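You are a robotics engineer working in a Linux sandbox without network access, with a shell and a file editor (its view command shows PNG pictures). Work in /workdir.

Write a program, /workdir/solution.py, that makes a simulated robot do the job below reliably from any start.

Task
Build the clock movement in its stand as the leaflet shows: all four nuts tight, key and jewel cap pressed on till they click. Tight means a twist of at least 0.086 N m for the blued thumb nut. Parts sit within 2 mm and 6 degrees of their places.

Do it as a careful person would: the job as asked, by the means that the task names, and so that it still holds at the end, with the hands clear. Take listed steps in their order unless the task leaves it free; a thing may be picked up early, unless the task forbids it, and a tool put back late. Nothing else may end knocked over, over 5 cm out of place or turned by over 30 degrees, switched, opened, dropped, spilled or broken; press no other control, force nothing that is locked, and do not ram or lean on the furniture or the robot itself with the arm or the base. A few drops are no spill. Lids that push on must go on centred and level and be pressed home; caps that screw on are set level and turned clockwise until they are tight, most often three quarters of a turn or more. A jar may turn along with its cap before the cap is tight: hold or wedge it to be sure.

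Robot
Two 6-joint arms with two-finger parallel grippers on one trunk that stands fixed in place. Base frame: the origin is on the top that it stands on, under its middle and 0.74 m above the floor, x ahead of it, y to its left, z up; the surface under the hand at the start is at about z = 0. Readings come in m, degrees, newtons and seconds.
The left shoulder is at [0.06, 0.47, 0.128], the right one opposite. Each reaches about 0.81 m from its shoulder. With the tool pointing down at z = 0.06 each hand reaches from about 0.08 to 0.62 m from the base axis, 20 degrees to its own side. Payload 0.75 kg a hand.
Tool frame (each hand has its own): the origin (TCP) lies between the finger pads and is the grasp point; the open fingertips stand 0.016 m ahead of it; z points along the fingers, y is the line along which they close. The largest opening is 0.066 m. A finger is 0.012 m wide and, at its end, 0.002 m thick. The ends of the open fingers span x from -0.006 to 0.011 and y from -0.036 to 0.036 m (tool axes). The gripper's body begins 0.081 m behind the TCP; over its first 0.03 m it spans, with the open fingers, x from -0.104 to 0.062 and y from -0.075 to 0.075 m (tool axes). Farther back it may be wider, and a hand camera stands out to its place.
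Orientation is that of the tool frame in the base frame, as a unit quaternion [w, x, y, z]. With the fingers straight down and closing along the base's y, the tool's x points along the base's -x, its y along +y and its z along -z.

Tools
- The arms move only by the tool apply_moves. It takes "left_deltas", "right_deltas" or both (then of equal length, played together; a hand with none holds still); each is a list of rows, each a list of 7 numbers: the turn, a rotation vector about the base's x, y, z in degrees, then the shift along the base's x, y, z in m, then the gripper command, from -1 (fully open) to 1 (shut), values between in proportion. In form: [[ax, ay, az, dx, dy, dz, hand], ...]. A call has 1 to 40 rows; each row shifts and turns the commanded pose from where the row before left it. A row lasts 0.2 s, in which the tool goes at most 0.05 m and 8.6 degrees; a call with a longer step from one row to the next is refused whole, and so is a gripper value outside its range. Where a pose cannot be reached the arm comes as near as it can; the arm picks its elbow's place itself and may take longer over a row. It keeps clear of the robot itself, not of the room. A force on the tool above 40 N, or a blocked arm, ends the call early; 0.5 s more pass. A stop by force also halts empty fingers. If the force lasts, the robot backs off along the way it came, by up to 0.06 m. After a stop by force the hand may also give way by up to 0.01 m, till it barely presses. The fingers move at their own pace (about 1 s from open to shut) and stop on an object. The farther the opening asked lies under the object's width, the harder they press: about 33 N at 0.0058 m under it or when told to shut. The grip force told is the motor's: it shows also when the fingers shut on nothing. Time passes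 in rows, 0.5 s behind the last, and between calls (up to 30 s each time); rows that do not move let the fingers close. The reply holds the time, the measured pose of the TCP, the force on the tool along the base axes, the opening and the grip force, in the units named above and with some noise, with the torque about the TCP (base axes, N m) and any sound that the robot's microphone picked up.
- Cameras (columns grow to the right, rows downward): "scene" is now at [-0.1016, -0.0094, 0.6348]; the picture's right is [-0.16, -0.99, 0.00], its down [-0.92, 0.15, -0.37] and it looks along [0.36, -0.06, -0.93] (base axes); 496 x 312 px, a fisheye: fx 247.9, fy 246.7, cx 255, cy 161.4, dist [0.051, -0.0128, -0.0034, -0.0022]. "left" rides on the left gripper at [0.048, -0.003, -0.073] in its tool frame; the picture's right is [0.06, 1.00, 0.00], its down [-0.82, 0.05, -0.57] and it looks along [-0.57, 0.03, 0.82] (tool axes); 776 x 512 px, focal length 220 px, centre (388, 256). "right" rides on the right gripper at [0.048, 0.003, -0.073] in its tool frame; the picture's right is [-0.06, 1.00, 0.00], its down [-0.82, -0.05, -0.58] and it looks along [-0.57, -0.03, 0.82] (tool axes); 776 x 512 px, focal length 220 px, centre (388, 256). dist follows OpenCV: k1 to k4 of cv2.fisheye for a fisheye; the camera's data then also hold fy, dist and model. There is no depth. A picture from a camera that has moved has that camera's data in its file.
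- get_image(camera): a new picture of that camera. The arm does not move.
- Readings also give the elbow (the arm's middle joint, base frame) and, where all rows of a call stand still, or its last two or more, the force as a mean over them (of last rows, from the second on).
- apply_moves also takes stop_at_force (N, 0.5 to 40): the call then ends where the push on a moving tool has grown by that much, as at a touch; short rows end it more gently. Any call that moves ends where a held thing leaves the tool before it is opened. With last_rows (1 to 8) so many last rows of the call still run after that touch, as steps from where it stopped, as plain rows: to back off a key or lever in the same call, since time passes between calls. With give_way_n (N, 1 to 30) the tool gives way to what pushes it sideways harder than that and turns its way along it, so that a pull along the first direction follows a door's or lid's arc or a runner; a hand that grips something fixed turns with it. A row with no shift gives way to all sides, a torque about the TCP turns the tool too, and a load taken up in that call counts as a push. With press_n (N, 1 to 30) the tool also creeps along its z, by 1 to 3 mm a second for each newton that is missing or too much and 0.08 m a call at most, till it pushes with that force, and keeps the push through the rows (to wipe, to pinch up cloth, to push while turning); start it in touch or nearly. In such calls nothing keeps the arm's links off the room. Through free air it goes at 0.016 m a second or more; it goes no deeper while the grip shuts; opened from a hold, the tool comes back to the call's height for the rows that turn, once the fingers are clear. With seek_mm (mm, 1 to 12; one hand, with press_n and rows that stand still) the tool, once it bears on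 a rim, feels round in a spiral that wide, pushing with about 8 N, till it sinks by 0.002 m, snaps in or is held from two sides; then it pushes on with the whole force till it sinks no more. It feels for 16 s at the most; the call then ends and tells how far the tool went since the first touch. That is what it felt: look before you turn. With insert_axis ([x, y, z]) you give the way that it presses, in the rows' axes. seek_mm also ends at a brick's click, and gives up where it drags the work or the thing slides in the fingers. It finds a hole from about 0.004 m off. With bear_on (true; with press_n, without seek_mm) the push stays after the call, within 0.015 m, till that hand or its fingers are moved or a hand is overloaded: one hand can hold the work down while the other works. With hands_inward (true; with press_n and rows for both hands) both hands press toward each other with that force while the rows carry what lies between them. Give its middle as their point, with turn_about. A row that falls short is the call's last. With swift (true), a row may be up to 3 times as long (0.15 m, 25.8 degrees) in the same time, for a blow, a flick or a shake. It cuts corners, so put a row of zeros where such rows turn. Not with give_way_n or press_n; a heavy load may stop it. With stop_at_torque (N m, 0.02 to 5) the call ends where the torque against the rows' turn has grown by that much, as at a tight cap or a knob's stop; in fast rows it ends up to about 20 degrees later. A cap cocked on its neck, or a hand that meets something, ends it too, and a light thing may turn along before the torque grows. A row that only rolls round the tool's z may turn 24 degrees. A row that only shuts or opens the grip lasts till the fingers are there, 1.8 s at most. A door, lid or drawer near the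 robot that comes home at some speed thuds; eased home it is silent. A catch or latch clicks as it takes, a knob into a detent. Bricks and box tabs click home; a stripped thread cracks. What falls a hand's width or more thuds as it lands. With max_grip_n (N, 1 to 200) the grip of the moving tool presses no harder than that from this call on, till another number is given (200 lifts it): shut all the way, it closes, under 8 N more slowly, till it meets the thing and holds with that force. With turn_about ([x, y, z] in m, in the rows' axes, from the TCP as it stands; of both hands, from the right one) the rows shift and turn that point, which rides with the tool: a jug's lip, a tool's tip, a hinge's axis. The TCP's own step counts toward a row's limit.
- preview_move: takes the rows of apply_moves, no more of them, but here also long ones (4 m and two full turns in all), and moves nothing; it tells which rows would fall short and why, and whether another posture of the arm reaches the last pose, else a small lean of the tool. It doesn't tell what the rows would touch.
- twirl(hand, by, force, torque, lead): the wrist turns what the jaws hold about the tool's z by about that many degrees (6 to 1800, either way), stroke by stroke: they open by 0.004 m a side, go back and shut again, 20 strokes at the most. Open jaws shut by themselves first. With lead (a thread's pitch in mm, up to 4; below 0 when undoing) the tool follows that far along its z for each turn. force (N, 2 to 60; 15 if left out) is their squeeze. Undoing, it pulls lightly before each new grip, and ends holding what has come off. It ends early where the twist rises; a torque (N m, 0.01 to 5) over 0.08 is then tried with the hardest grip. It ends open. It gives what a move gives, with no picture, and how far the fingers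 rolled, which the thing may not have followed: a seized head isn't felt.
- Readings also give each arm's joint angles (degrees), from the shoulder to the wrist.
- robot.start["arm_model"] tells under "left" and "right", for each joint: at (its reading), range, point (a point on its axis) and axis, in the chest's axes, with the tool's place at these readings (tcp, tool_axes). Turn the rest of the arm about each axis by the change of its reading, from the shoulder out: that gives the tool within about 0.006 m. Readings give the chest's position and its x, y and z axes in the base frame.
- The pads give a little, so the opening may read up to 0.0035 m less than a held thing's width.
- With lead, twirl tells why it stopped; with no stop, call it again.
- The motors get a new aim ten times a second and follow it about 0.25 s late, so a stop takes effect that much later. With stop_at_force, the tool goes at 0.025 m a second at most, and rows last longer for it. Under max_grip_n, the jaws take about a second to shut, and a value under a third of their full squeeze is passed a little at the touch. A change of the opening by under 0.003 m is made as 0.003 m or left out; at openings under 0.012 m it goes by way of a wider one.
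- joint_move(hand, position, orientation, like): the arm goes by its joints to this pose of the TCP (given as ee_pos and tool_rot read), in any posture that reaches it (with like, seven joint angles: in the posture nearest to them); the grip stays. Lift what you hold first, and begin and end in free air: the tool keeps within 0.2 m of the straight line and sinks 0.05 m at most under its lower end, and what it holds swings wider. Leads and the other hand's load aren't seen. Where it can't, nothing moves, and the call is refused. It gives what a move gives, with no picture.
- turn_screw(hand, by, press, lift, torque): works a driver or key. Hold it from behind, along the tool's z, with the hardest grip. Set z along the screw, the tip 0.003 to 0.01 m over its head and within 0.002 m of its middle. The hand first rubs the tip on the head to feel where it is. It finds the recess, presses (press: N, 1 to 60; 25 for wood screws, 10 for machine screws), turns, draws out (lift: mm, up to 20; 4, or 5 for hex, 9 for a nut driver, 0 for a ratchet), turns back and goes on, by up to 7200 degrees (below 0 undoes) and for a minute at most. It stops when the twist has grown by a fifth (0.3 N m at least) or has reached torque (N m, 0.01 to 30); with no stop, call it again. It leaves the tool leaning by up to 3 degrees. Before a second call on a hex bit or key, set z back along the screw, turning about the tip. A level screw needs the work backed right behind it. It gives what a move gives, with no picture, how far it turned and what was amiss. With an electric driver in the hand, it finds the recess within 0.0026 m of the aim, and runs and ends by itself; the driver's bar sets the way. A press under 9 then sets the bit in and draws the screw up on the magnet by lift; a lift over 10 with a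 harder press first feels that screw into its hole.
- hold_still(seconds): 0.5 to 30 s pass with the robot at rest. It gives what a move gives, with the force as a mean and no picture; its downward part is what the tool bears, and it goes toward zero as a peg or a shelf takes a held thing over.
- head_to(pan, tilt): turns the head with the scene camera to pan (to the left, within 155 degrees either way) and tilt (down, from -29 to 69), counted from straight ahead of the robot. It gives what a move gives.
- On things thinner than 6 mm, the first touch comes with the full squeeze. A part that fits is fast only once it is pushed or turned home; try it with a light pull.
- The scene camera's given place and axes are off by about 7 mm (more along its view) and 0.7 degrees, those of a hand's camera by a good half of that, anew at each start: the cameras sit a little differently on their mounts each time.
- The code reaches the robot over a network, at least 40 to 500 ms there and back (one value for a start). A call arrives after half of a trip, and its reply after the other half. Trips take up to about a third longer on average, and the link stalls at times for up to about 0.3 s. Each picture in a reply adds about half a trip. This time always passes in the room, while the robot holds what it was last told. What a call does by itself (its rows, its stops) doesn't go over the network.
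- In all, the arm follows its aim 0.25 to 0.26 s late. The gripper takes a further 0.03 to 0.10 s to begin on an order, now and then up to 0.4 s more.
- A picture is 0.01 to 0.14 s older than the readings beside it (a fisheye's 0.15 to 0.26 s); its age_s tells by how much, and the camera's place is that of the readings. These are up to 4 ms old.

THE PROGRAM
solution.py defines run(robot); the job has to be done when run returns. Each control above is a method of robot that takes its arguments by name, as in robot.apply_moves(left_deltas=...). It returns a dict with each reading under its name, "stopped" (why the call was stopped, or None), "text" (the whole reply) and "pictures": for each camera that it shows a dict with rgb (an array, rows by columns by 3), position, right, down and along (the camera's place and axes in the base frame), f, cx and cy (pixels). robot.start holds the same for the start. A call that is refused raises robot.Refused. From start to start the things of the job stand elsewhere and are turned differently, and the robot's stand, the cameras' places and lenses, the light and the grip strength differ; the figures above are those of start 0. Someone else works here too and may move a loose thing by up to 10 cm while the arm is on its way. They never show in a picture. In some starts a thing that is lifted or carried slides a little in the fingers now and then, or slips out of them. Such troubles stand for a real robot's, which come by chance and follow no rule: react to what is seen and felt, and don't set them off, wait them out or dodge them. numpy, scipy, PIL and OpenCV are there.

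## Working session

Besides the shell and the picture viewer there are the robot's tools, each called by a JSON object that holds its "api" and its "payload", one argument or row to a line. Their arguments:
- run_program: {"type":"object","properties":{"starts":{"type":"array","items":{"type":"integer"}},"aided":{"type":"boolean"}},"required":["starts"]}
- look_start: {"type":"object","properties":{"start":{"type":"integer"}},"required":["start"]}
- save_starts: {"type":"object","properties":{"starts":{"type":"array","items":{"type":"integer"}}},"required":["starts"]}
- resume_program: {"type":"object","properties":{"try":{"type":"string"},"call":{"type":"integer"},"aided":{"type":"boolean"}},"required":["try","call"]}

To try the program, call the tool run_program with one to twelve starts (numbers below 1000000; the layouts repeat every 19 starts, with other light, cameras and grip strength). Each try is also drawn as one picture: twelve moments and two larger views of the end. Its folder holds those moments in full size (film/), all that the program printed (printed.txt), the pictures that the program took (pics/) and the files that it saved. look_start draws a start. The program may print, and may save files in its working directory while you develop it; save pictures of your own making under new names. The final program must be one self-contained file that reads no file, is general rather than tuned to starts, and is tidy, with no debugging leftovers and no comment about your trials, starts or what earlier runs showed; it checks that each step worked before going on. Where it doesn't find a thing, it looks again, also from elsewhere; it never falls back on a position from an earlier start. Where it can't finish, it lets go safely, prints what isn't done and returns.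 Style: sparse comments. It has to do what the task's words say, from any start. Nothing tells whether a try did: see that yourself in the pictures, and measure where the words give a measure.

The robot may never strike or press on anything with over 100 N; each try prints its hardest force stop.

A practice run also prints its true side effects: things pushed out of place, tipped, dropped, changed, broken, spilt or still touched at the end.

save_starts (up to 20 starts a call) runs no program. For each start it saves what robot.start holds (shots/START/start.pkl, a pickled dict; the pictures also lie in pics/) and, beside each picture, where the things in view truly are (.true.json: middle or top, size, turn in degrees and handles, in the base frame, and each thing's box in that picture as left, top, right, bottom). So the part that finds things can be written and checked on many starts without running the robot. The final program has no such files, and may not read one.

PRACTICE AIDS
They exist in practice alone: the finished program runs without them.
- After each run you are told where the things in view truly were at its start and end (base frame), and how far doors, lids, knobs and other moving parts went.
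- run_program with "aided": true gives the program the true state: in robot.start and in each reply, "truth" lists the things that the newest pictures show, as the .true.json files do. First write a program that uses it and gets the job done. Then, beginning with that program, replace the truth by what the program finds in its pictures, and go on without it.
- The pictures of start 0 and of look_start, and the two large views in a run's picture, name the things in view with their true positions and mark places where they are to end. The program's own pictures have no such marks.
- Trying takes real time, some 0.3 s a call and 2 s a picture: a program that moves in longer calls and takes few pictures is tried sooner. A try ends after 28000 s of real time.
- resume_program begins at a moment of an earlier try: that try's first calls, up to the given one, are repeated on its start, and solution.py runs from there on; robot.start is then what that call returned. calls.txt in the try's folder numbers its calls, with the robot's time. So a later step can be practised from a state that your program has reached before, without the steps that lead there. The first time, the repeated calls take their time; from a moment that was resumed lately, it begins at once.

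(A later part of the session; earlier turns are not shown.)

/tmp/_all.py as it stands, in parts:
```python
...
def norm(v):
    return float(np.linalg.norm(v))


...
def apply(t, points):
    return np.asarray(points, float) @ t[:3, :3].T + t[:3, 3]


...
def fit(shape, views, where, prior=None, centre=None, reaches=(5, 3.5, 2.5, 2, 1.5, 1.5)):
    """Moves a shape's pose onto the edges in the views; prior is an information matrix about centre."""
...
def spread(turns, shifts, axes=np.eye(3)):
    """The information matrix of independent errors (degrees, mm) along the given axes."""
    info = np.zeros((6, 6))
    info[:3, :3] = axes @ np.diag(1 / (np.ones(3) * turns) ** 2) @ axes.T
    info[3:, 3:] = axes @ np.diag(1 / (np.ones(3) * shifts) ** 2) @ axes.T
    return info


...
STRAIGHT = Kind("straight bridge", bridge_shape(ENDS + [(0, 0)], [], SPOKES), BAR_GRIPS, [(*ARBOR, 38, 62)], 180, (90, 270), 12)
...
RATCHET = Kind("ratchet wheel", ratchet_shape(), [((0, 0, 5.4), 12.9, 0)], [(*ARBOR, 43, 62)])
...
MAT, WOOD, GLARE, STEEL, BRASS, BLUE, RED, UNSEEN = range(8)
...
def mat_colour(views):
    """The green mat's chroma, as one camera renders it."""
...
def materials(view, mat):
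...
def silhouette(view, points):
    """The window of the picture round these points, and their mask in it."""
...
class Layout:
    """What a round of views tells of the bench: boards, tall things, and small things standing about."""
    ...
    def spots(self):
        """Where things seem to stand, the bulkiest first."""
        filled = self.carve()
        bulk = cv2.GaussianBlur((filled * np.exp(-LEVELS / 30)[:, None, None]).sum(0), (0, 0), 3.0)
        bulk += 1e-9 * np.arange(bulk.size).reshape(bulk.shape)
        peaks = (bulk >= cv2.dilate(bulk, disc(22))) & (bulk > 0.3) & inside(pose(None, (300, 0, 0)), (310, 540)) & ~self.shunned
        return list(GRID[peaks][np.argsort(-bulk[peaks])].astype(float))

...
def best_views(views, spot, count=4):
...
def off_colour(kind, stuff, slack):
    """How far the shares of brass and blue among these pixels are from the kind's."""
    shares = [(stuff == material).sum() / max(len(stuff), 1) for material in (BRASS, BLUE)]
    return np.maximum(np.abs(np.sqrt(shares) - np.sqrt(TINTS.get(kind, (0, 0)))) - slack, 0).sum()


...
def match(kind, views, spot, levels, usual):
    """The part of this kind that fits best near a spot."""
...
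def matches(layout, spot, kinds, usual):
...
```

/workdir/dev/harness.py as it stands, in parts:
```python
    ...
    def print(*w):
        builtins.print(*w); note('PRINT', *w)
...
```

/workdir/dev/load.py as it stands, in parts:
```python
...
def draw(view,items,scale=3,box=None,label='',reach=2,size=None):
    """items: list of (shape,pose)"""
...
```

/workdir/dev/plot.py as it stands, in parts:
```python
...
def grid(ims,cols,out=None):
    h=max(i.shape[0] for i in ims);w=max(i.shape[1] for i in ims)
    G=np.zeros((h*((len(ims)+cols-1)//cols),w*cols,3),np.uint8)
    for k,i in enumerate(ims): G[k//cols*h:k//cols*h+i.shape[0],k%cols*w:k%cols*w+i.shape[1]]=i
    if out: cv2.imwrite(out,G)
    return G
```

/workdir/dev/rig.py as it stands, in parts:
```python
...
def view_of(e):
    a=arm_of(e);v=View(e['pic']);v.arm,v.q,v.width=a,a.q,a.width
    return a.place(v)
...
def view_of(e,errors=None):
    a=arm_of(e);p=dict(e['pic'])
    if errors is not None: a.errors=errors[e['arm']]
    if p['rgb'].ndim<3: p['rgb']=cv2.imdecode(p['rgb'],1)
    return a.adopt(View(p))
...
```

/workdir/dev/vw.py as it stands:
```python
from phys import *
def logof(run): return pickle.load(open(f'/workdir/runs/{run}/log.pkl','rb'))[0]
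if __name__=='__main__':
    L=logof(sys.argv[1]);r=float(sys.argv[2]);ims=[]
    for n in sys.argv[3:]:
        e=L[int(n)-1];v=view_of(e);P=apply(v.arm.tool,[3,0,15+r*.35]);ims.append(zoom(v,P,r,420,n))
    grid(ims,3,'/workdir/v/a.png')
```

```bash
cd /workdir; cat > dev/relay.py <<'E'
from vw import *
import load
def layout_of(run,ranges,extra=()):
    """Layout from picture numbers; mat colours from the calibration views"""
    L=logof(run);cal=[view_of(e) for e in L[5:24]]
    mats={n:mat_colour([v for v in cal if v.arm.name==n]) for n in('left','right')}
    def V(a,b):
        vs=[view_of(e) for e in L[a-1:b]]
        for i,v in enumerate(vs): v.arm.mat=mats[v.arm.name];v.no=a+i
        return vs
    first=Layout(V(5,56),L[56]['plate'])
    return first,[Layout(V(a,b),L[b-1]['plate'],first) for a,b in ranges]
def terms(part,views):
    for view in views:
        found = fit(part.kind.shape, [view], part.pose, spread(0.3, (2, 2, 0.5)), reaches=(3.5, 2.5, 1.5, 1.5))
        window, mask = silhouette(view, apply(found.pose, part.kind.cloud))
        odd, inner = view.odd[window], (mask > 0) & (view.materials[window] != UNSEEN)
        outer = (cv2.dilate(mask, np.ones((13, 13))) > cv2.dilate(mask, np.ones((7, 7)))) & (view.trust[window] > 0)
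        st=view.materials[window][inner]
        print('   ',view.no,round(found.score,2),round(found.seen,2),'spill',round(odd[outer].sum() / (outer.sum() + 5),2),'fill',round(odd[inner].mean(),2),'col',round(off_colour(part.kind,st,.17),2))
E
cat > /tmp/u3.py <<'E'
import sys;sys.path.insert(0,'/workdir/dev')
from relay import *
first,lays=layout_of('034_start2',[(278,285),(445,452)]);ims=[]
first7,l7=layout_of('034_start7',[(196,203)])
for lay,kind,spot in ((lays[0],RATCHET,(385,43,0.)),(lays[1],RATCHET,(378,30,0.)),(l7[0],STRAIGHT,(342,-67,0.))):
    spot=np.array(spot);views=best_views(lay.views,spot)
    print([s.round()[:2] for s in lay.spots() if norm(s-spot)<45],[v.no for v in views],len(matches(lay,spot,[kind],False)))
    part=match(kind,views,spot,{0.,8.},False);print(part.middle,part.tilt,part.merit);terms(part,views)
    ims+=[draw(v,[(kind.shape,part.pose)],size=300) for v in (views*4)[:4]]
grid(ims,4,'/workdir/v/a.png')
E
timeout 500 python -u /tmp/u3.py
```

```text
[array([382.,  46.]), array([420.,  48.])] [285, 284, 279, 283] 1
[383.26  42.62  10.48] 22.36161871506142 0.328687451844538
    285 0.4 0.6 spill 0.03 fill 0.98 col 0.0
    284 0.34 0.76 spill 0.07 fill 0.99 col 0.0
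    279 0.4 0.77 spill 0.04 fill 0.96 col 0.0
    283 0.36 0.7 spill 0.03 fill 0.86 col 0.0
[array([384.,  34.])] [451, 450, 447] 1
[379.45  35.89  18.77] 89.53843299058593 0.29348495598803526
    451 0.54 0.49 spill 0.07 fill 0.64 col 0.0
    450 0.55 0.49 spill 0.12 fill 0.61 col 0.0
    447 0.72 0.49 spill 0.2 fill 0.36 col 0.0
[array([348., -66.])] [199, 196, 203, 197] 1
[331.02 -68.84  12.63] 91.45051171562461 0.25105956849289424
    199 0.28 0.38 spill 0.0 fill 1.0 col 0.07
    196 0.35 0.44 spill 0.06 fill 1.0 col 0.0
    203 0.46 0.35 spill 0.28 fill 1.0 col 0.0
    197 0.2 0.61 spill 0.44 fill 1.0 col 0.0
```

View /workdir/v/a.png

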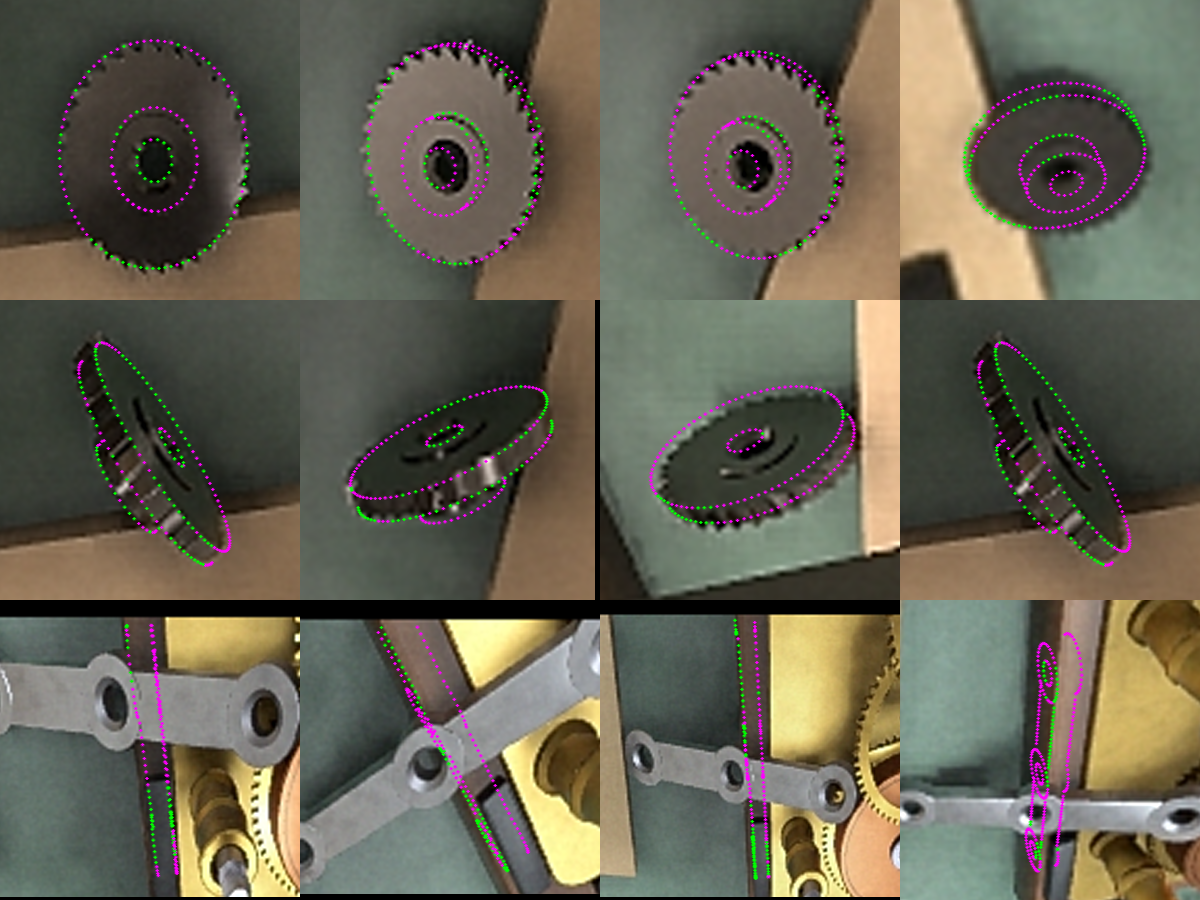

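```bash
cd /workdir; wc -l src/*.py; cat src/k_job.py
```

```text
   104 src/a_geom.py
   297 src/b_vision.py
   190 src/c_arm.py
   163 src/d_shapes.py
   129 src/e_calib.py
   193 src/f_plan.py
   173 src/g_map.py
   125 src/g_recog.py
   176 src/h_bench.py
    80 src/i_scout.py
   395 src/j_hand.py
   266 src/k_job.py
  2291 total
SQUAT, AWKWARD = 21, 6.0


class Job(Hands):
    """The assembly, step by step, with a check after each."""

    def __init__(self, robot):
        super().__init__(robot)
        self.todo = [(kind, seat) for kind in ORDER for seat in kind.seats]
        self.surveys, self.failed, self.flaws = 0, [], []
        self.arm, self.part = self.arms[0], None

    def build(self):
        self.find_all(self.calibrate())
        while self.todo:
            kind, seat = self.todo[0]
            if kind is BALANCE:
                with contextlib.suppress(Mishap):
                    if abs(self.square_anchor()) > 6:
                        self.flaws.append("the pallet anchor is askew")
            self.install(kind, seat)
            self.done.append(self.todo.pop(0))
            self.works, self.built = np.vstack([self.works, kind.cloud + seat[:3]]), assembly(self.done)

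    def find_all(self, views=(), bar=FAIR):
        self.survey([kind for kind, _ in self.todo], self.surveys, views, bar)
        self.surveys += 1

    def install(self, kind, seat):
        self.failed, self.sounds = [], ""
        placed, lost, upset = False, None, False
        for _ in range(14):
            try:
                if upset:
                    placed, lost = self.recover(kind, seat, placed)
                    upset = False
                if not placed:
                    self.ensure_known(kind, lost)
                    lost = None
                    placed = self.bring(kind, seat)
                if placed and self.secure(kind, seat):
                    return
            except Mishap as mishap:
                print(f"Trying again: {mishap}.")
                upset = True
        raise Unfinished(f"the {kind.name} could not be fitted")

    def ensure_known(self, kind, lost):
        """Looks for a lost part where it was last, and for a missing one all over the bench."""
        if lost is not None:
            self.search([kind], lost)
        for bar in (FAIR, FAIR - 0.05, FAIR - 0.1):
            if any(part.kind is kind for part in self.parts):
                return
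            self.find_all(bar=bar)
        if not any(part.kind is kind for part in self.parts):
            raise Unfinished(f"the {kind.name} was not found")

    def bring(self, kind, seat):
        """Puts a part on its pin and returns True, or only moves it to where it is better to get at."""
        part, plan, direct = self.choose(kind, seat)
        note(kind.name, 'at', part.middle.round(), 'tilt', round(part.tilt), plan.arm.name, plan.grasp.yaw, plan.grasp.pitch, 'cost', round(plan.cost, 1), 'direct' if direct else ('RELAY', plan.goal[:3, 3].round(), round(angle_between(plan.goal[:3, 2], UP))))
        self.part, self.arm = part, plan.arm
        self.failed.append((plan.arm, plan.grasp.pitch))
        hold = self.pick(part, plan)
        if joints_for(plan.arm.side, hold.tool_for(plan.goal)) is None:
            raise Mishap(f"the {kind.name} has turned in the fingers")
        if direct:
            self.put_on(hold, seat)
            return True
        self.set_down(hold, plan.goal)
        self.failed.pop()
        return False

    def options(self, part, room, pitches=PITCHES):
        source = Site(part.squared(), room, 60, part.cloud(), 3 if part.kind is ANCHOR else 1)
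        grips = part.kind.grips + UNDERSIDE_GRIPS.get(part.kind, []) * (pitches is UNDERHAND)
        return [(arm, grasp, (take[0] + 3 * self.failed.count((arm, grasp.pitch)), *take[1:]))
                for arm, grasp, take in takes(self.arms, part.kind, source, grips, pitches)]

    def seat_site(self, kind, seat, room):
        return Site(shifted(self.seat_pose(seat), UP * 2 * bool(kind.crown)), room, 70)

    def direct(self, part, seat, room):
        """The best plan straight to the seat; a squat part is only brought there with the hand near upright."""
        pitches = [pitch for pitch in PITCHES if -40 < pitch < 50 or part.kind.height > SQUAT]
        found = plans(self.options(part, room, pitches), self.seat_site(part.kind, seat, room), part.kind.spins)
        return [plan for plan in found if plan.sees_plate(seat[3] - seat[2] + 22)][:1]

    def choose(self, kind, seat):
        """The part and plan for this seat; the plan may lead to a stop on the way."""
        parts = sorted((part for part in self.parts if part.kind is kind), key=lambda part: part.tilt)
        for ground in (self.ground, self.layout.bare()):
            rooms = {part: Room(self.heights(part, ground)) for part in parts}
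            ways = [(plan.cost, part, plan, True) for part in parts for plan in self.direct(part, seat, rooms[part])]
            for part, room in rooms.items():
                if all(cost > AWKWARD for cost, *_ in ways):
                    options = self.options(part, room) + self.options(part, room, UNDERHAND)
                    ways += [(cost + 2, part, plan, False) for cost, plan in self.relays(part, seat, options, room)]
                    ways = ways or [(99, part, plan, False) for plan in self.rightings(part, options, room)]
            if ways:
                return min(ways, key=lambda way: way[0])[1:]
        raise Unfinished(f"the {kind.name} cannot be got at")

    def free_spots(self, part, near):
        """Places on the bare mat with room for a part and the fingers, the handiest first."""
        room = cv2.distanceTransform(np.uint8(self.heights(part) < 1), cv2.DIST_L2, 5)
        spots = lattice(330, 20) + [self.plate[0, 3] - 40, self.plate[1, 3] / 2, 0]
        spots = spots[spots[:, 0] > 90]
        space = room[cells(spots)] - part.kind.radius
        cost = np.linalg.norm((spots - near)[:, :2], axis=1) + 8 * np.maximum(55 - space, 0)
        chosen = []
        for spot in spots[np.argsort(cost)][space[np.argsort(cost)] > 18]:
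            if all(norm(spot - other) > 50 for other in chosen):
                chosen.append(spot)
        return chosen[:8]

    def stops(self, kind, options, spot, room):
        """The best plan for each attitude in which a part can be left lying on a spot."""
        for way in [np.eye(3)] + resting_ways(kind)[:int(kind.height > SQUAT)]:
            tilt = angle_between(way[:, 2], UP)
            for yaw in range(0, 360, 30) if kind.period or tilt > 5 else [0]:
                where = laid(kind, rot_z(yaw) @ way, spot, 0)
                for plan in plans(options, Site(where, room, 60), kind.spins if kind.period or tilt < 5 else (0, 180))[:1]:
                    plan.cost += tilt / 20
                    yield plan

    def relays(self, part, seat, options, room):
        """Plans that leave the part on a spot from which it can go to its seat, with the cost of both legs."""
        found = []
        for spot in self.free_spots(part, np.array([self.plate[0, 3] - 60, 0, 0])) if options else []:
            for first in sorted(self.stops(part.kind, options, spot, room), key=lambda plan: plan.cost)[:12]:
                found += [(first.cost + second.cost, first) for second in self.direct(Part(part.kind, first.goal), seat, room)]
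            if len(found) > 5:
                break
        return found

    def rightings(self, part, options, room):
        spots = self.free_spots(part, np.array([self.plate[0, 3] - 60, part.middle[1] / 2, 0]))[:4]
        return next(filter(None, (righting_plans(options, part.kind, room, spot) for spot in spots)), [])[:1]

    def examine(self, kind, seat):
        """Like inspect, from other sides too if need be."""
        state = self.inspect(self.arm, kind, seat)
        for swivel in (0, 50, -50):
            if state is None:
                state = self.inspect(self.face_plate(self.seat_pose(seat)[:3, 3], swivel), kind, seat)
        return state

    def face_plate(self, point, swivel):
        above = self.headroom()
        for arm in sorted(self.arms, key=lambda arm: arm.side * point[1]):
            tool = self.viewpoint(arm, point, 150, swivel, above)
            if tool is not None:
                self.park(self.other(arm))
                self.travel(arm, tool)
                self.arm = arm
                break
        return self.arm

    def secure(self, kind, seat):
        """Checks the part on its pin and does what it still needs; True once it is home."""
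        tight = False
        if kind is KEY:
            self.approach(seat, UP * 40, kind.headings)
        for _ in range(7):
            state = self.examine(kind, seat)
            if state is None:
                raise Mishap(f"the {kind.name} is not on its pin")
            height, askew = state
            if kind is NUT:
                if tight and height < 2.2:
                    return True
                tight = self.tighten(seat, height)
            elif kind is ANCHOR and height < 1.5:
                self.square_anchor()
                return True
            elif kind.crown and self.clicked and height < 2:
                self.flaws += [f"the {kind.name} is askew"] * (abs(askew) > 6)
                return True
            elif abs(askew) > 3 or height > 1.8 and not kind.crown:
                self.adjust(kind, seat, height, askew)
            elif kind.crown:
                self.press(kind, seat, height)
            else:
                return True
        if height > 3:
            raise Unfinished(f"the {kind.name} does not go home")
        self.flaws.append(f"a {kind.name} may not be home")
        return True

    def adjust(self, kind, seat, height, askew):
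        """Takes hold of a part on its pin again, turns it true and works it down."""
        part, room = Part(kind, self.seat_pose(seat) @ pose(rot_z(askew), UP * height)), Room(self.heights())
        found = plans(self.options(part, room), self.seat_site(kind, seat, room), [0])
        if not found:
            raise Unfinished(f"the {kind.name} cannot be set right")
        plan = found[0]
        plan.source, self.arm = part.squared(), plan.arm
        hold = self.take_hold(part, plan, seat)
        arm, descent, turned = plan.arm, Descent(plan.arm), plan.arm.tool
        pivot, stuck = part.pose[:3, 3], height > 1.8 and not kind.crown
        for angle in (5, -5, -askew) if stuck else (-askew,):
            turned_to = pose(rot_z(angle), pivot - rot_z(angle) @ pivot) @ turned
            for _ in range(3):
                descent.step(gap(turned_to, arm.tool), 0.6 * height * (stuck and arm.force[2] < 15), 0.8)
        note('   adjust', round(height, 1), round(askew, 1), gap(arm.tool, turned).round(1))
        self.let_go(hold)

    def recover(self, kind, seat, placed):
        """Frees the hand and takes stock: whether the part is on its pin, and else where it was lost."""
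        arm, hold, part = self.arm, self.hold, self.part
        if hold and hold.firm and not placed:
            arm.lift(40)
            self.put_aside(hold)
            lost = None
        else:
            self.hold = None
            arm.set_opening(min(arm.width + 14, 66))
            arm.lift(55)
            arm.set_opening(66)
            lost = part.middle
            if part in self.parts:
                self.parts.remove(part)
        if lost is None or inside_stand(self.plate, lost, 40):
            self.calibration.commit(3)
            if self.learn_from(self.look(self.face_plate(self.plate[:3, 3], 0))) is None:
                self.calibration.commit(40)
                self.find_plate(self.arm, [self.plate])
                self.calibration.commit()
            if lost is not None and self.examine(kind, seat):
                return True, None
        return False, lost

    def put_aside(self, hold):
        room, options = Room(self.heights()), [(hold.arm, hold.grasp, (0, 0))]
        for spot in self.free_spots(hold.part, hold.arm.tool[:3, 3]):
            found = list(self.stops(hold.kind, options, spot, room)) or righting_plans(options, hold.kind, room, spot)
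            if found:
                hold.plan = min(found, key=lambda plan: plan.cost)
                return self.set_down(hold, hold.plan.goal)
        raise Unfinished("there is no free place")

    def withdraw(self):
        """Leaves nothing in the fingers and takes the hands away."""
        if self.hold and self.hold.firm:
            with contextlib.suppress(Mishap, Unfinished):
                self.put_aside(self.hold)
        for arm in self.arms:
            arm.set_opening(min(arm.width + 14, 66))
            self.park(arm)


def inside_stand(plate, point, margin):
    return (np.abs(apply(inverse(plate), point)[:2]) < np.array([88, 50]) + margin).all()


def run(robot):
    job = Job(robot)
    try:
        job.build()
        print(f"The movement is built, but {' and '.join(job.flaws)}." if job.flaws else "The movement is built.")
    except (Unfinished, Mishap, robot.Refused, ValueError, cv2.error) as problem:
        print(f"Stopped: {problem}. Not done: {', '.join(kind.name for kind, _ in job.todo)}.")
        note(__import__('traceback').format_exc())
    job.withdraw()
```

```bash
cd /workdir; cat src/j_hand.py
```

```text
NUT_PITCH = 0.7
PINCH = TIP - [0, 0, 2.5]
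PALLETS = np.array([-12.0, 0.0, 29.8])
PECKS = [(0, 0), (0, 0), (0.9, 0), (-0.9, 0), (0, 0.9), (0, -0.9), (1.6, 0), (-1.6, 0)]


def note(*words):
    print(*words)


class Hold:
    """A part in the fingers and its pose in the tool's frame."""

    def __init__(self, plan, part):
        self.plan, self.arm, self.part, self.kind = plan, plan.arm, part, part.kind
        held = inverse(self.arm.tool) @ part.pose
        # Shutting fingers square the part and bring it to their middle.
        axes = swing(held[:3, :3] @ plan.grasp.tool[:3, 1], (0, 1, 0)) @ held[:3, :3]
        self.pose = self.settled = pose(axes, apply(held, plan.grasp.point) * [1, 0, 1] - axes @ plan.grasp.point)
        self.score = 1.0

    @property
    def where(self):
        return self.arm.tool @ self.pose

    @property
    def firm(self):
        return self.arm.width > self.plan.grasp.width - 4.5

    @property
    def grasp(self):
        """The grasp as it has turned out."""
        actual = copy.copy(self.plan.grasp)
        actual.tool = inverse(self.pose)
        return actual

    def check(self):
        if not self.firm:
            self.part.pose = self.where
            raise Mishap(f"the {self.kind.name} is not in the fingers")

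    def slides(self):
        """The likeliest slides for each shift across the line of sight, along which the camera tells little."""
        across, down = np.cross((0, 1, 0), unit(PINCH - self.arm.lens[:3, 3])), self.arm.tool[2, :3] * [-1, 0, -1]
        way = across + 2.5 * down * (down @ across)
        return np.array([way * shift / (way @ across) + (0, y, 0) for shift in np.arange(-12, 13) * 0.4 for y in (-0.6, 0, 0.6)])

    def follow(self, view):
        """Measures the part's pose in the fingers anew; it may have swivelled, spun or slid."""
        self.check()
        near, shape, slides = view.altered(self.arm.lens, view.blocked), self.kind.shape, self.slides()

        def refined(where, turns, shifts):
            carry = lever(PINCH - where[:3, 3])
            return fit(shape, [near], where, carry.T @ spread(turns, shifts) @ carry, reaches=(3, 2.5, 2, 1.5, 1.5))

        turned = [pose(rot_y(lean), PINCH - rot_y(lean) @ PINCH) @ self.settled for lean in range(-42, 43, 3)]
        if self.kind in (ANCHOR, KEY):
            turned += [self.settled @ pose(rot_z(spin)) for spin in range(-90, 91, 8)]
        scores = np.array([scan(shape, [near], where, slides) for where in turned])
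        in_place = scores[:, np.linalg.norm(slides, axis=1) < 0.9].max(1)
        tries = [(0, refined(self.settled, (0.7, 1, 1.5), 0.35))]
        tries += [(0.045, refined(turned[k], (1, 5, 4), 0.35)) for k in np.argsort(-in_place)[:3]]
        for k in {*np.argsort(-scores.max(1))[:4], 14}:
            slide = slides[scores[k].argmax()]
            tries.append((0.06 + 0.01 * norm(slide), refined(shifted(turned[k], slide), (2, 3, 3), 0.5)))
        usual = tries[0][1].seen + 1e-3
        doubt, found = max(tries, key=lambda pair: (pair[1].score - 0.3) * min(pair[1].seen / usual, 1.1) - pair[0])
        note('   follow', round(doubt, 3), round(found.score, 2), gap(found.pose, self.pose)[:3].round(1), (apply(found.pose @ inverse(self.pose), PINCH) - PINCH).round(1), np.round([f.score for _, f in tries], 2))
        self.pose, self.score = found.pose, found.score
        if doubt:
            self.settled = found.pose

    def tool_for(self, where):
        """The tool's pose that puts the part there; a round part may be spun."""
        planned = where @ pose(rot_z(self.plan.spin))
        if self.kind.period:
            return planned @ inverse(self.pose)
        axes = (planned @ self.plan.grasp.tool @ self.pose)[:3, :3]
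        return pose(swing(axes[:, 2], where[:3, 2]) @ axes, where[:3, 3]) @ inverse(self.pose)


class Descent:
    """Lowers a hand in small steps and tells from the motors' effort when it bears on something."""

    def __init__(self, arm):
        self.arm, self.free = arm, []

    @property
    def load(self):
        return self.arm.force[2] - np.median(self.free[-4:]) if self.free else 0.0

    def step(self, miss, down, gain=0.55, clear=False):
        step, before = np.r_[miss[:5] * gain, -down], self.arm.read[2, 3]
        n = int(max(abs(down) / 2, norm(step[3:]) / 8, norm(step[:3]) / 4)) + 1
        self.arm.rows([step / n] * n + [STILL])
        if clear and before - self.arm.read[2, 3] > 0.7:
            self.free.append(self.arm.force[2])

    def reach(self, target, aside=0.8, above=0.6, tries=12):
        """Comes down on a pose from a little above it."""
        for attempt in range(tries):
            miss, play = gap(target, self.arm.tool), max(1, attempt / 6)
            height, centred = -miss[5], norm(miss[3:5]) < aside * play and norm(miss[:3]) < 1.2 * play
            if centred and height < above or self.load > 8:
                break
            down = 0 if height < above or height < 4 and norm(miss[3:5]) > 2 else min(0.6 * height + 0.4, 6)
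            self.step(miss, down, clear=height > 3)
        return gap(target, self.arm.tool)

    def ease(self):
        if self.load > 3:
            self.step(STILL, -min(self.load, 10))


class Hands(Scout):
    """Taking parts, putting them on their pins, tightening and pressing."""

    hold = arm = None

    def seat_pose(self, seat, plate=None):
        return (self.plate if plate is None else plate) @ pose(None, seat[:3])

    def sight(self, part, views, reach):
        """Finds a loose part again near where it was."""
        shape, offsets = part.kind.shape, lattice(reach, 0.8)
        start = shifted(part.pose, offsets[scan(shape, views, part.pose, offsets).argmax()])
        prior = spread((0.3, 0.3, 4), (10, 10, 1)) if part.tilt < 3 else spread(3, (10, 10, 2))
        found = fit(shape, views, start, prior)
        note('   sight', round(found.score, 2), gap(found.pose, part.pose).round(1))
        if found.score < min(0.42, part.merit - 0.08):
            raise Mishap(f"the {part.kind.name} is not where it was")
        part.pose = found.pose

    def take_hold(self, part, plan, seat=None):
        """Closes the fingers on a loose part, or on one that is on this seat's pin."""
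        arm, grasp = plan.arm, plan.grasp
        part.pose = part.squared()
        clear = max(part.cloud()[:, 2].max(), PLATE_TOP + seat[3] if seat else 0) - apply(part.pose, grasp.point)[2]
        self.park(self.other(arm))
        arm.grip, views = -1.0, []
        if not self.travel(arm, shifted(part.pose @ grasp.tool, UP * (clear + 40))):
            raise Mishap(f"the {part.kind.name} was not reached")
        for reach in (14, 2):
            views.append(self.look(arm))
            if seat:
                part.pose = self.locate_plate(views[-1]) @ inverse(self.plate) @ plan.source
            else:
                self.sight(part, views, reach)
            if reach > 2:
                arm.line(shifted(part.pose @ grasp.tool, UP * (clear + 10)), speed=8)
        target = part.pose @ grasp.tool
        arm.set_opening(plan.opening)
        descent = Descent(arm)
        descent.reach(shifted(target, UP * (clear + 2)), 1.5, 3)
        miss = descent.reach(target)
        for _ in range(2):
            if miss[5] > (1 if part.kind is ANCHOR else 2.7):
                arm.lift(8)
                miss = descent.reach(target, tries=20)
        note('   reach', miss.round(1), round(descent.load, 1))
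        descent.ease()
        if norm(miss[3:5]) > 3 or miss[5] < -3:
            raise Mishap(f"the fingers did not get down beside the {part.kind.name}")
        arm.set_opening(0)
        self.hold = Hold(plan, part)
        self.hold.check()
        return self.hold

    def pick(self, part, plan):
        hold = self.take_hold(part, plan)
        self.parts.remove(part)
        hold.arm.lift(50)
        hold.follow(self.look(hold.arm))
        return hold

    def set_down(self, hold, where):
        arm = hold.arm
        self.hover(hold, hold.tool_for(shifted(where, UP * 45)))
        hold.follow(self.look(arm))
        descent = Descent(arm)
        for height in (20, 4):
            descent.reach(hold.tool_for(shifted(where, UP * height)), 1.5, 1.5)
        self.lower(hold, shifted(where, UP * -4), descent, 3)
        self.let_go(hold)
        if hold.part.tilt < 8:
            self.parts.append(hold.part)
        else:
            self.search([hold.kind], hold.part.middle)

    def locate_plate(self, view):
        plate = self.learn_from(view)
        if plate is None:
            raise Mishap("the plate was not seen")
        return plate

    def aim(self, hold):
        """Measures the held part and, if it shows, the plate in one picture."""
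        view = self.look(hold.arm)
        hold.follow(view)
        return self.learn_from(view.without(apply(hold.where, hold.kind.cloud)))

    def hover(self, hold, tool):
        if not self.travel(hold.arm, tool, 175):
            hold.check()
            raise Mishap("the way was not free")

    def thread(self, hold, seat):
        """Pecks at the pin's top until the part has gone over it; returns the seat as it is seen from here."""
        arm, rise, plate = hold.arm, seat[3] - seat[2], None
        over = hold.tool_for(shifted(self.seat_pose(seat), UP * (rise + 22)))
        self.calibration.commit(0.7)
        if hold.plan.blind:
            for tool in standoffs(arm, over):
                if plate is None:
                    self.hover(hold, tool)
                    plate = self.aim(hold)
            if plate is None:
                raise Mishap("the plate was not seen")
            arm.go(shifted(over, UP * 15), over, speed=12)
        else:
            self.hover(hold, over)
        for offset in PECKS:
            descent = Descent(arm)
            for height in (8, 3):
                seen = self.aim(hold)
                plate = plate if seen is None or hold.plan.blind else seen
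                if plate is None:
                    raise Mishap("the plate was not seen")
                goal = shifted(self.seat_pose(seat, plate), rot_z(heading(arm.tool[:3, 0])) @ [*offset, 0])
                miss = descent.reach(hold.tool_for(goal @ pose(None, UP * (rise + height))), 1.0, 1.5)
            if norm(miss[3:5]) > 5 or hold.score < 0.25:
                raise Mishap(f"the {hold.kind.name} cannot be aimed at its pin")
            for play in np.linspace(0.8, 1.6, 24):
                hold.check()
                depth = rise - (inverse(goal) @ hold.where)[2, 3]
                miss = gap(hold.tool_for(goal @ pose(None, UP * (rise - depth))), arm.tool)
                note('   peck', round(depth, 1), miss.round(1), round(descent.load, 1))
                if depth > hold.kind.entry:
                    return goal, descent
                if descent.load > 7:
                    break
                descent.step(miss, 1.6 * (norm(miss[3:5]) < play or depth > 0.5), 0.5, depth < -2)
            arm.lift(depth + 12, 15)
        raise Mishap(f"the {hold.kind.name} did not go on its pin")

    def lower(self, hold, goal, descent, stride=7):
        """Lowers the part till it bears; returns how far it still stands above its seat."""
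        heights = [np.inf, (inverse(goal) @ hold.where)[2, 3]]
        for _ in range(20):
            note('   lower', (inverse(goal) @ hold.where)[:3, 3].round(1), round(descent.load, 1), hold.arm.force)
            if descent.load > (7 if heights[-2] - heights[-1] < 0.8 else 15) or heights[-1] < 0.3:
                break
            descent.step(STILL, np.clip(heights[-1], 2, stride))
            heights.append((inverse(goal) @ hold.where)[2, 3])
        descent.ease()
        return heights[-1]

    def put_on(self, hold, seat):
        for _ in range(3):
            goal, descent = self.thread(hold, seat)
            # The key must not snap on before its turn has been checked.
            height = self.lower(hold, shifted(goal, UP * 2.5 * (hold.kind is KEY)), descent)
            hold.check()
            if height < 6.5:
                return self.let_go(hold)
            hold.arm.lift(seat[3] - seat[2] - height + 15, 10)
        raise Mishap(f"the {hold.kind.name} does not go down its pin")

    def let_go(self, hold):
        arm = hold.arm
        hold.part.pose, self.hold = hold.where, None
        arm.set_opening(hold.plan.release)
        back = shifted(arm.tool, UP * 10 - 18 * arm.tool[:3, 2])
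        arm.go(shifted(arm.tool, UP * 10), back, arm.raised(back, back[2, 3] + 22), speed=7, within=15)
        arm.set_opening(66)

    def inspect(self, arm, kind, seat, highest=None):
        """The part on its pin as (height above its seat, turn) from where the hand is, or None if it is not seen there."""
        view, others = self.look(arm), assembly(step for step in self.done if step != (kind, seat))
        goal, fits = self.seat_pose(seat, self.locate_plate(view)), []
        for height in np.arange(0, highest or seat[3] - seat[2], 2.0):
            shape = kind.shape.joined(others, -np.array(seat[:3]) - UP * height)
            spins = range(0, kind.period, 6) if kind in (ANCHOR, KEY) else [0]
            starts = [goal @ pose(rot_z(spin), UP * height) for spin in spins]
            for start in sorted(starts, key=lambda where: -scan(shape, [view], where, np.zeros((1, 3)))[0])[:2]:
                fits.append(fit(shape, [view], start, spread((1, 1, 6), (0.3, 0.3, 1.5)), reaches=(2.5, 2, 1.5, 1.5)))
        found = max(fits, key=lambda f: f.score * min(1, f.seen / 0.2))
        miss = gap(inverse(goal) @ found.pose, np.eye(4))
        note('   inspect', round(found.score, 2), round(found.seen, 2), miss.round(1), np.round(sorted(f.score for f in fits)[::-1][:12:2], 2))
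        return (miss[5], wrap(miss[2], kind.period) if kind.period else 0.0) if found.score > 0.36 else None

    def approach(self, seat, point, headings):
        """Brings the best placed hand upright over a point of a seat; returns the arm, its axes and the seat as it sees it."""
        tools = [self.seat_pose(seat) @ pose(hand_axes(yaw), point) for yaw in headings]
        options = [(strain(arm, tool), arm, tool) for arm in self.arms for tool in tools]
        _, arm, tool = min((option for option in options if option[0] is not None), key=lambda option: option[0], default=[None] * 3)
        if arm is None:
            raise Unfinished("the movement is out of reach")
        self.park(self.other(arm))
        arm.grip, self.arm = -1.0, arm
        self.travel(arm, arm.raised(tool, tool[2, 3] + 35))
        self.calibration.commit(0.7)
        return arm, tool[:3, :3], self.seat_pose(seat, self.locate_plate(self.look(arm)))

    def square_anchor(self):
        """Shuts the fingers gently on the pallets until the anchor lies in the line of the wheels; returns its turn."""
        seat, aside, askew = ANCHOR.seats[0], 0.0, 0.0
        for attempt in range(5):
            arm, axes, goal = self.approach(seat, PALLETS + UP * 20, (0, 180))
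            _, askew = self.inspect(arm, ANCHOR, seat, 1) or (0, askew)
            if abs(askew) < 2.5 + 0.4 * attempt or attempt == 4:
                return askew
            aside -= 0.7 * np.radians(askew) * PALLETS[0] * (attempt > 0)
            tool = pose(axes, apply(goal, PALLETS + (0, np.clip(aside, -2, 2), 0)) - axes @ TIP)
            arm.set_opening(44)
            descent = Descent(arm)
            descent.reach(shifted(tool, UP * 14), 1.5, 3)
            miss = descent.reach(tool, 0.4, tries=20)
            arm.set_opening(29.5)
            note('   square', round(askew, 1), round(aside, 2), miss.round(1), gap(tool, arm.tool).round(1), arm.width)
            arm.set_opening(44)
            arm.lift(40)

    def tighten(self, seat, height):
        """Runs a nut down stroke by stroke; True once the twist has risen."""
        arm, axes, goal = self.approach(seat, UP * (height + 21), range(0, 360, 10))
        arm.set_opening(30)
        descent = Descent(arm)
        descent.reach(pose(axes, apply(goal, UP * (height + 37))), 1.5, 3)
        arm.true_axis(np.array([140, 0, -140]) * arm.side)
        upright = pose(swing(arm.tool[:3, 2], -goal[:3, 2]) @ arm.tool[:3, :3], apply(goal, UP * (height + 23)))
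        descent.reach(upright)
        done = False
        for _ in range(16):
            point = apply(goal, UP * (max(height, 0) + 21))
            turned = self.stroke(arm, point, 70 if height > 1.6 else 20)
            height -= turned / 360 * NUT_PITCH
            done = turned < 280 and self.tight(arm, point)
            if done:
                break
        arm.centre(point, 1.5, 3)
        arm.lift(45)
        arm.set_opening(66)
        return done

    def stroke(self, arm, point, step):
        """Turns a nut clockwise until the wrist's range ends or the nut holds back, and rolls back open."""
        arm.centre(point)
        arm.set_opening(0)
        turned, width = 0, arm.width
        while turned < 280:
            before = arm.tool[:3, 3]
            free = arm.roll(step, stop_at_torque=0.12)
            walked = norm((arm.tool[:3, 3] - before)[:2])
            if not free or arm.torque[2] > 0.13 or arm.width < width - 1.2 or walked > 1.6 + step / 70:
                break
            turned += step
        note('   stroke', turned, (arm.tool[:3, 3] - point).round(1), arm.width, arm.torque[2], arm.stopped)
        arm.set_opening(30)
        arm.centre(point, 1.5, 3)
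        arm.roll(-140 - arm.side * arm.q[5])
        return turned

    def tight(self, arm, point):
        """Turns on slowly with the hardest grip and tells whether the nut resists."""
        arm.centre(point, 0.5)
        arm.set_opening(0)
        twists, width = [0.0], arm.width
        for _ in range(14):
            arm.rows([np.r_[arm.axis * 3, 0, 0, 0]] + [STILL] * 3)
            twists.append(arm.torque[2])
            if np.mean(twists[-2:]) > 0.18 or arm.width < width - 1.4:
                break
        note('   twists', np.array(twists), arm.width, width)
        arm.set_opening(30)
        return max(np.convolve(twists, [0.5, 0.5])) > 0.13

    def press(self, kind, seat, height):
        """Presses a part with the shut fingertips until it clicks."""
        crown = UP * (height + kind.crown)
        arm, axes, goal = self.approach(seat, crown + UP * TIP[2], (90, 270) if kind.period else kind.headings)
        arm.set_opening(0)
        tool = pose(axes, apply(goal, crown) - axes @ TIP)
        descent = Descent(arm)
        descent.reach(shifted(tool, UP * 14), 1.5, 3)
        descent.reach(shifted(tool, UP * 1), 0.6)
        for _ in range(16):
            descent.step(gap(tool, arm.tool), 4, 0.3)
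            heard = self.clicked
            note('   press', gap(arm.tool, tool).round(1), round(descent.load, 1), arm.force, heard, arm.stopped)
            if heard or arm.stopped or arm.force[2] > 32:
                break
        arm.lift(45)
        arm.set_opening(66)
```

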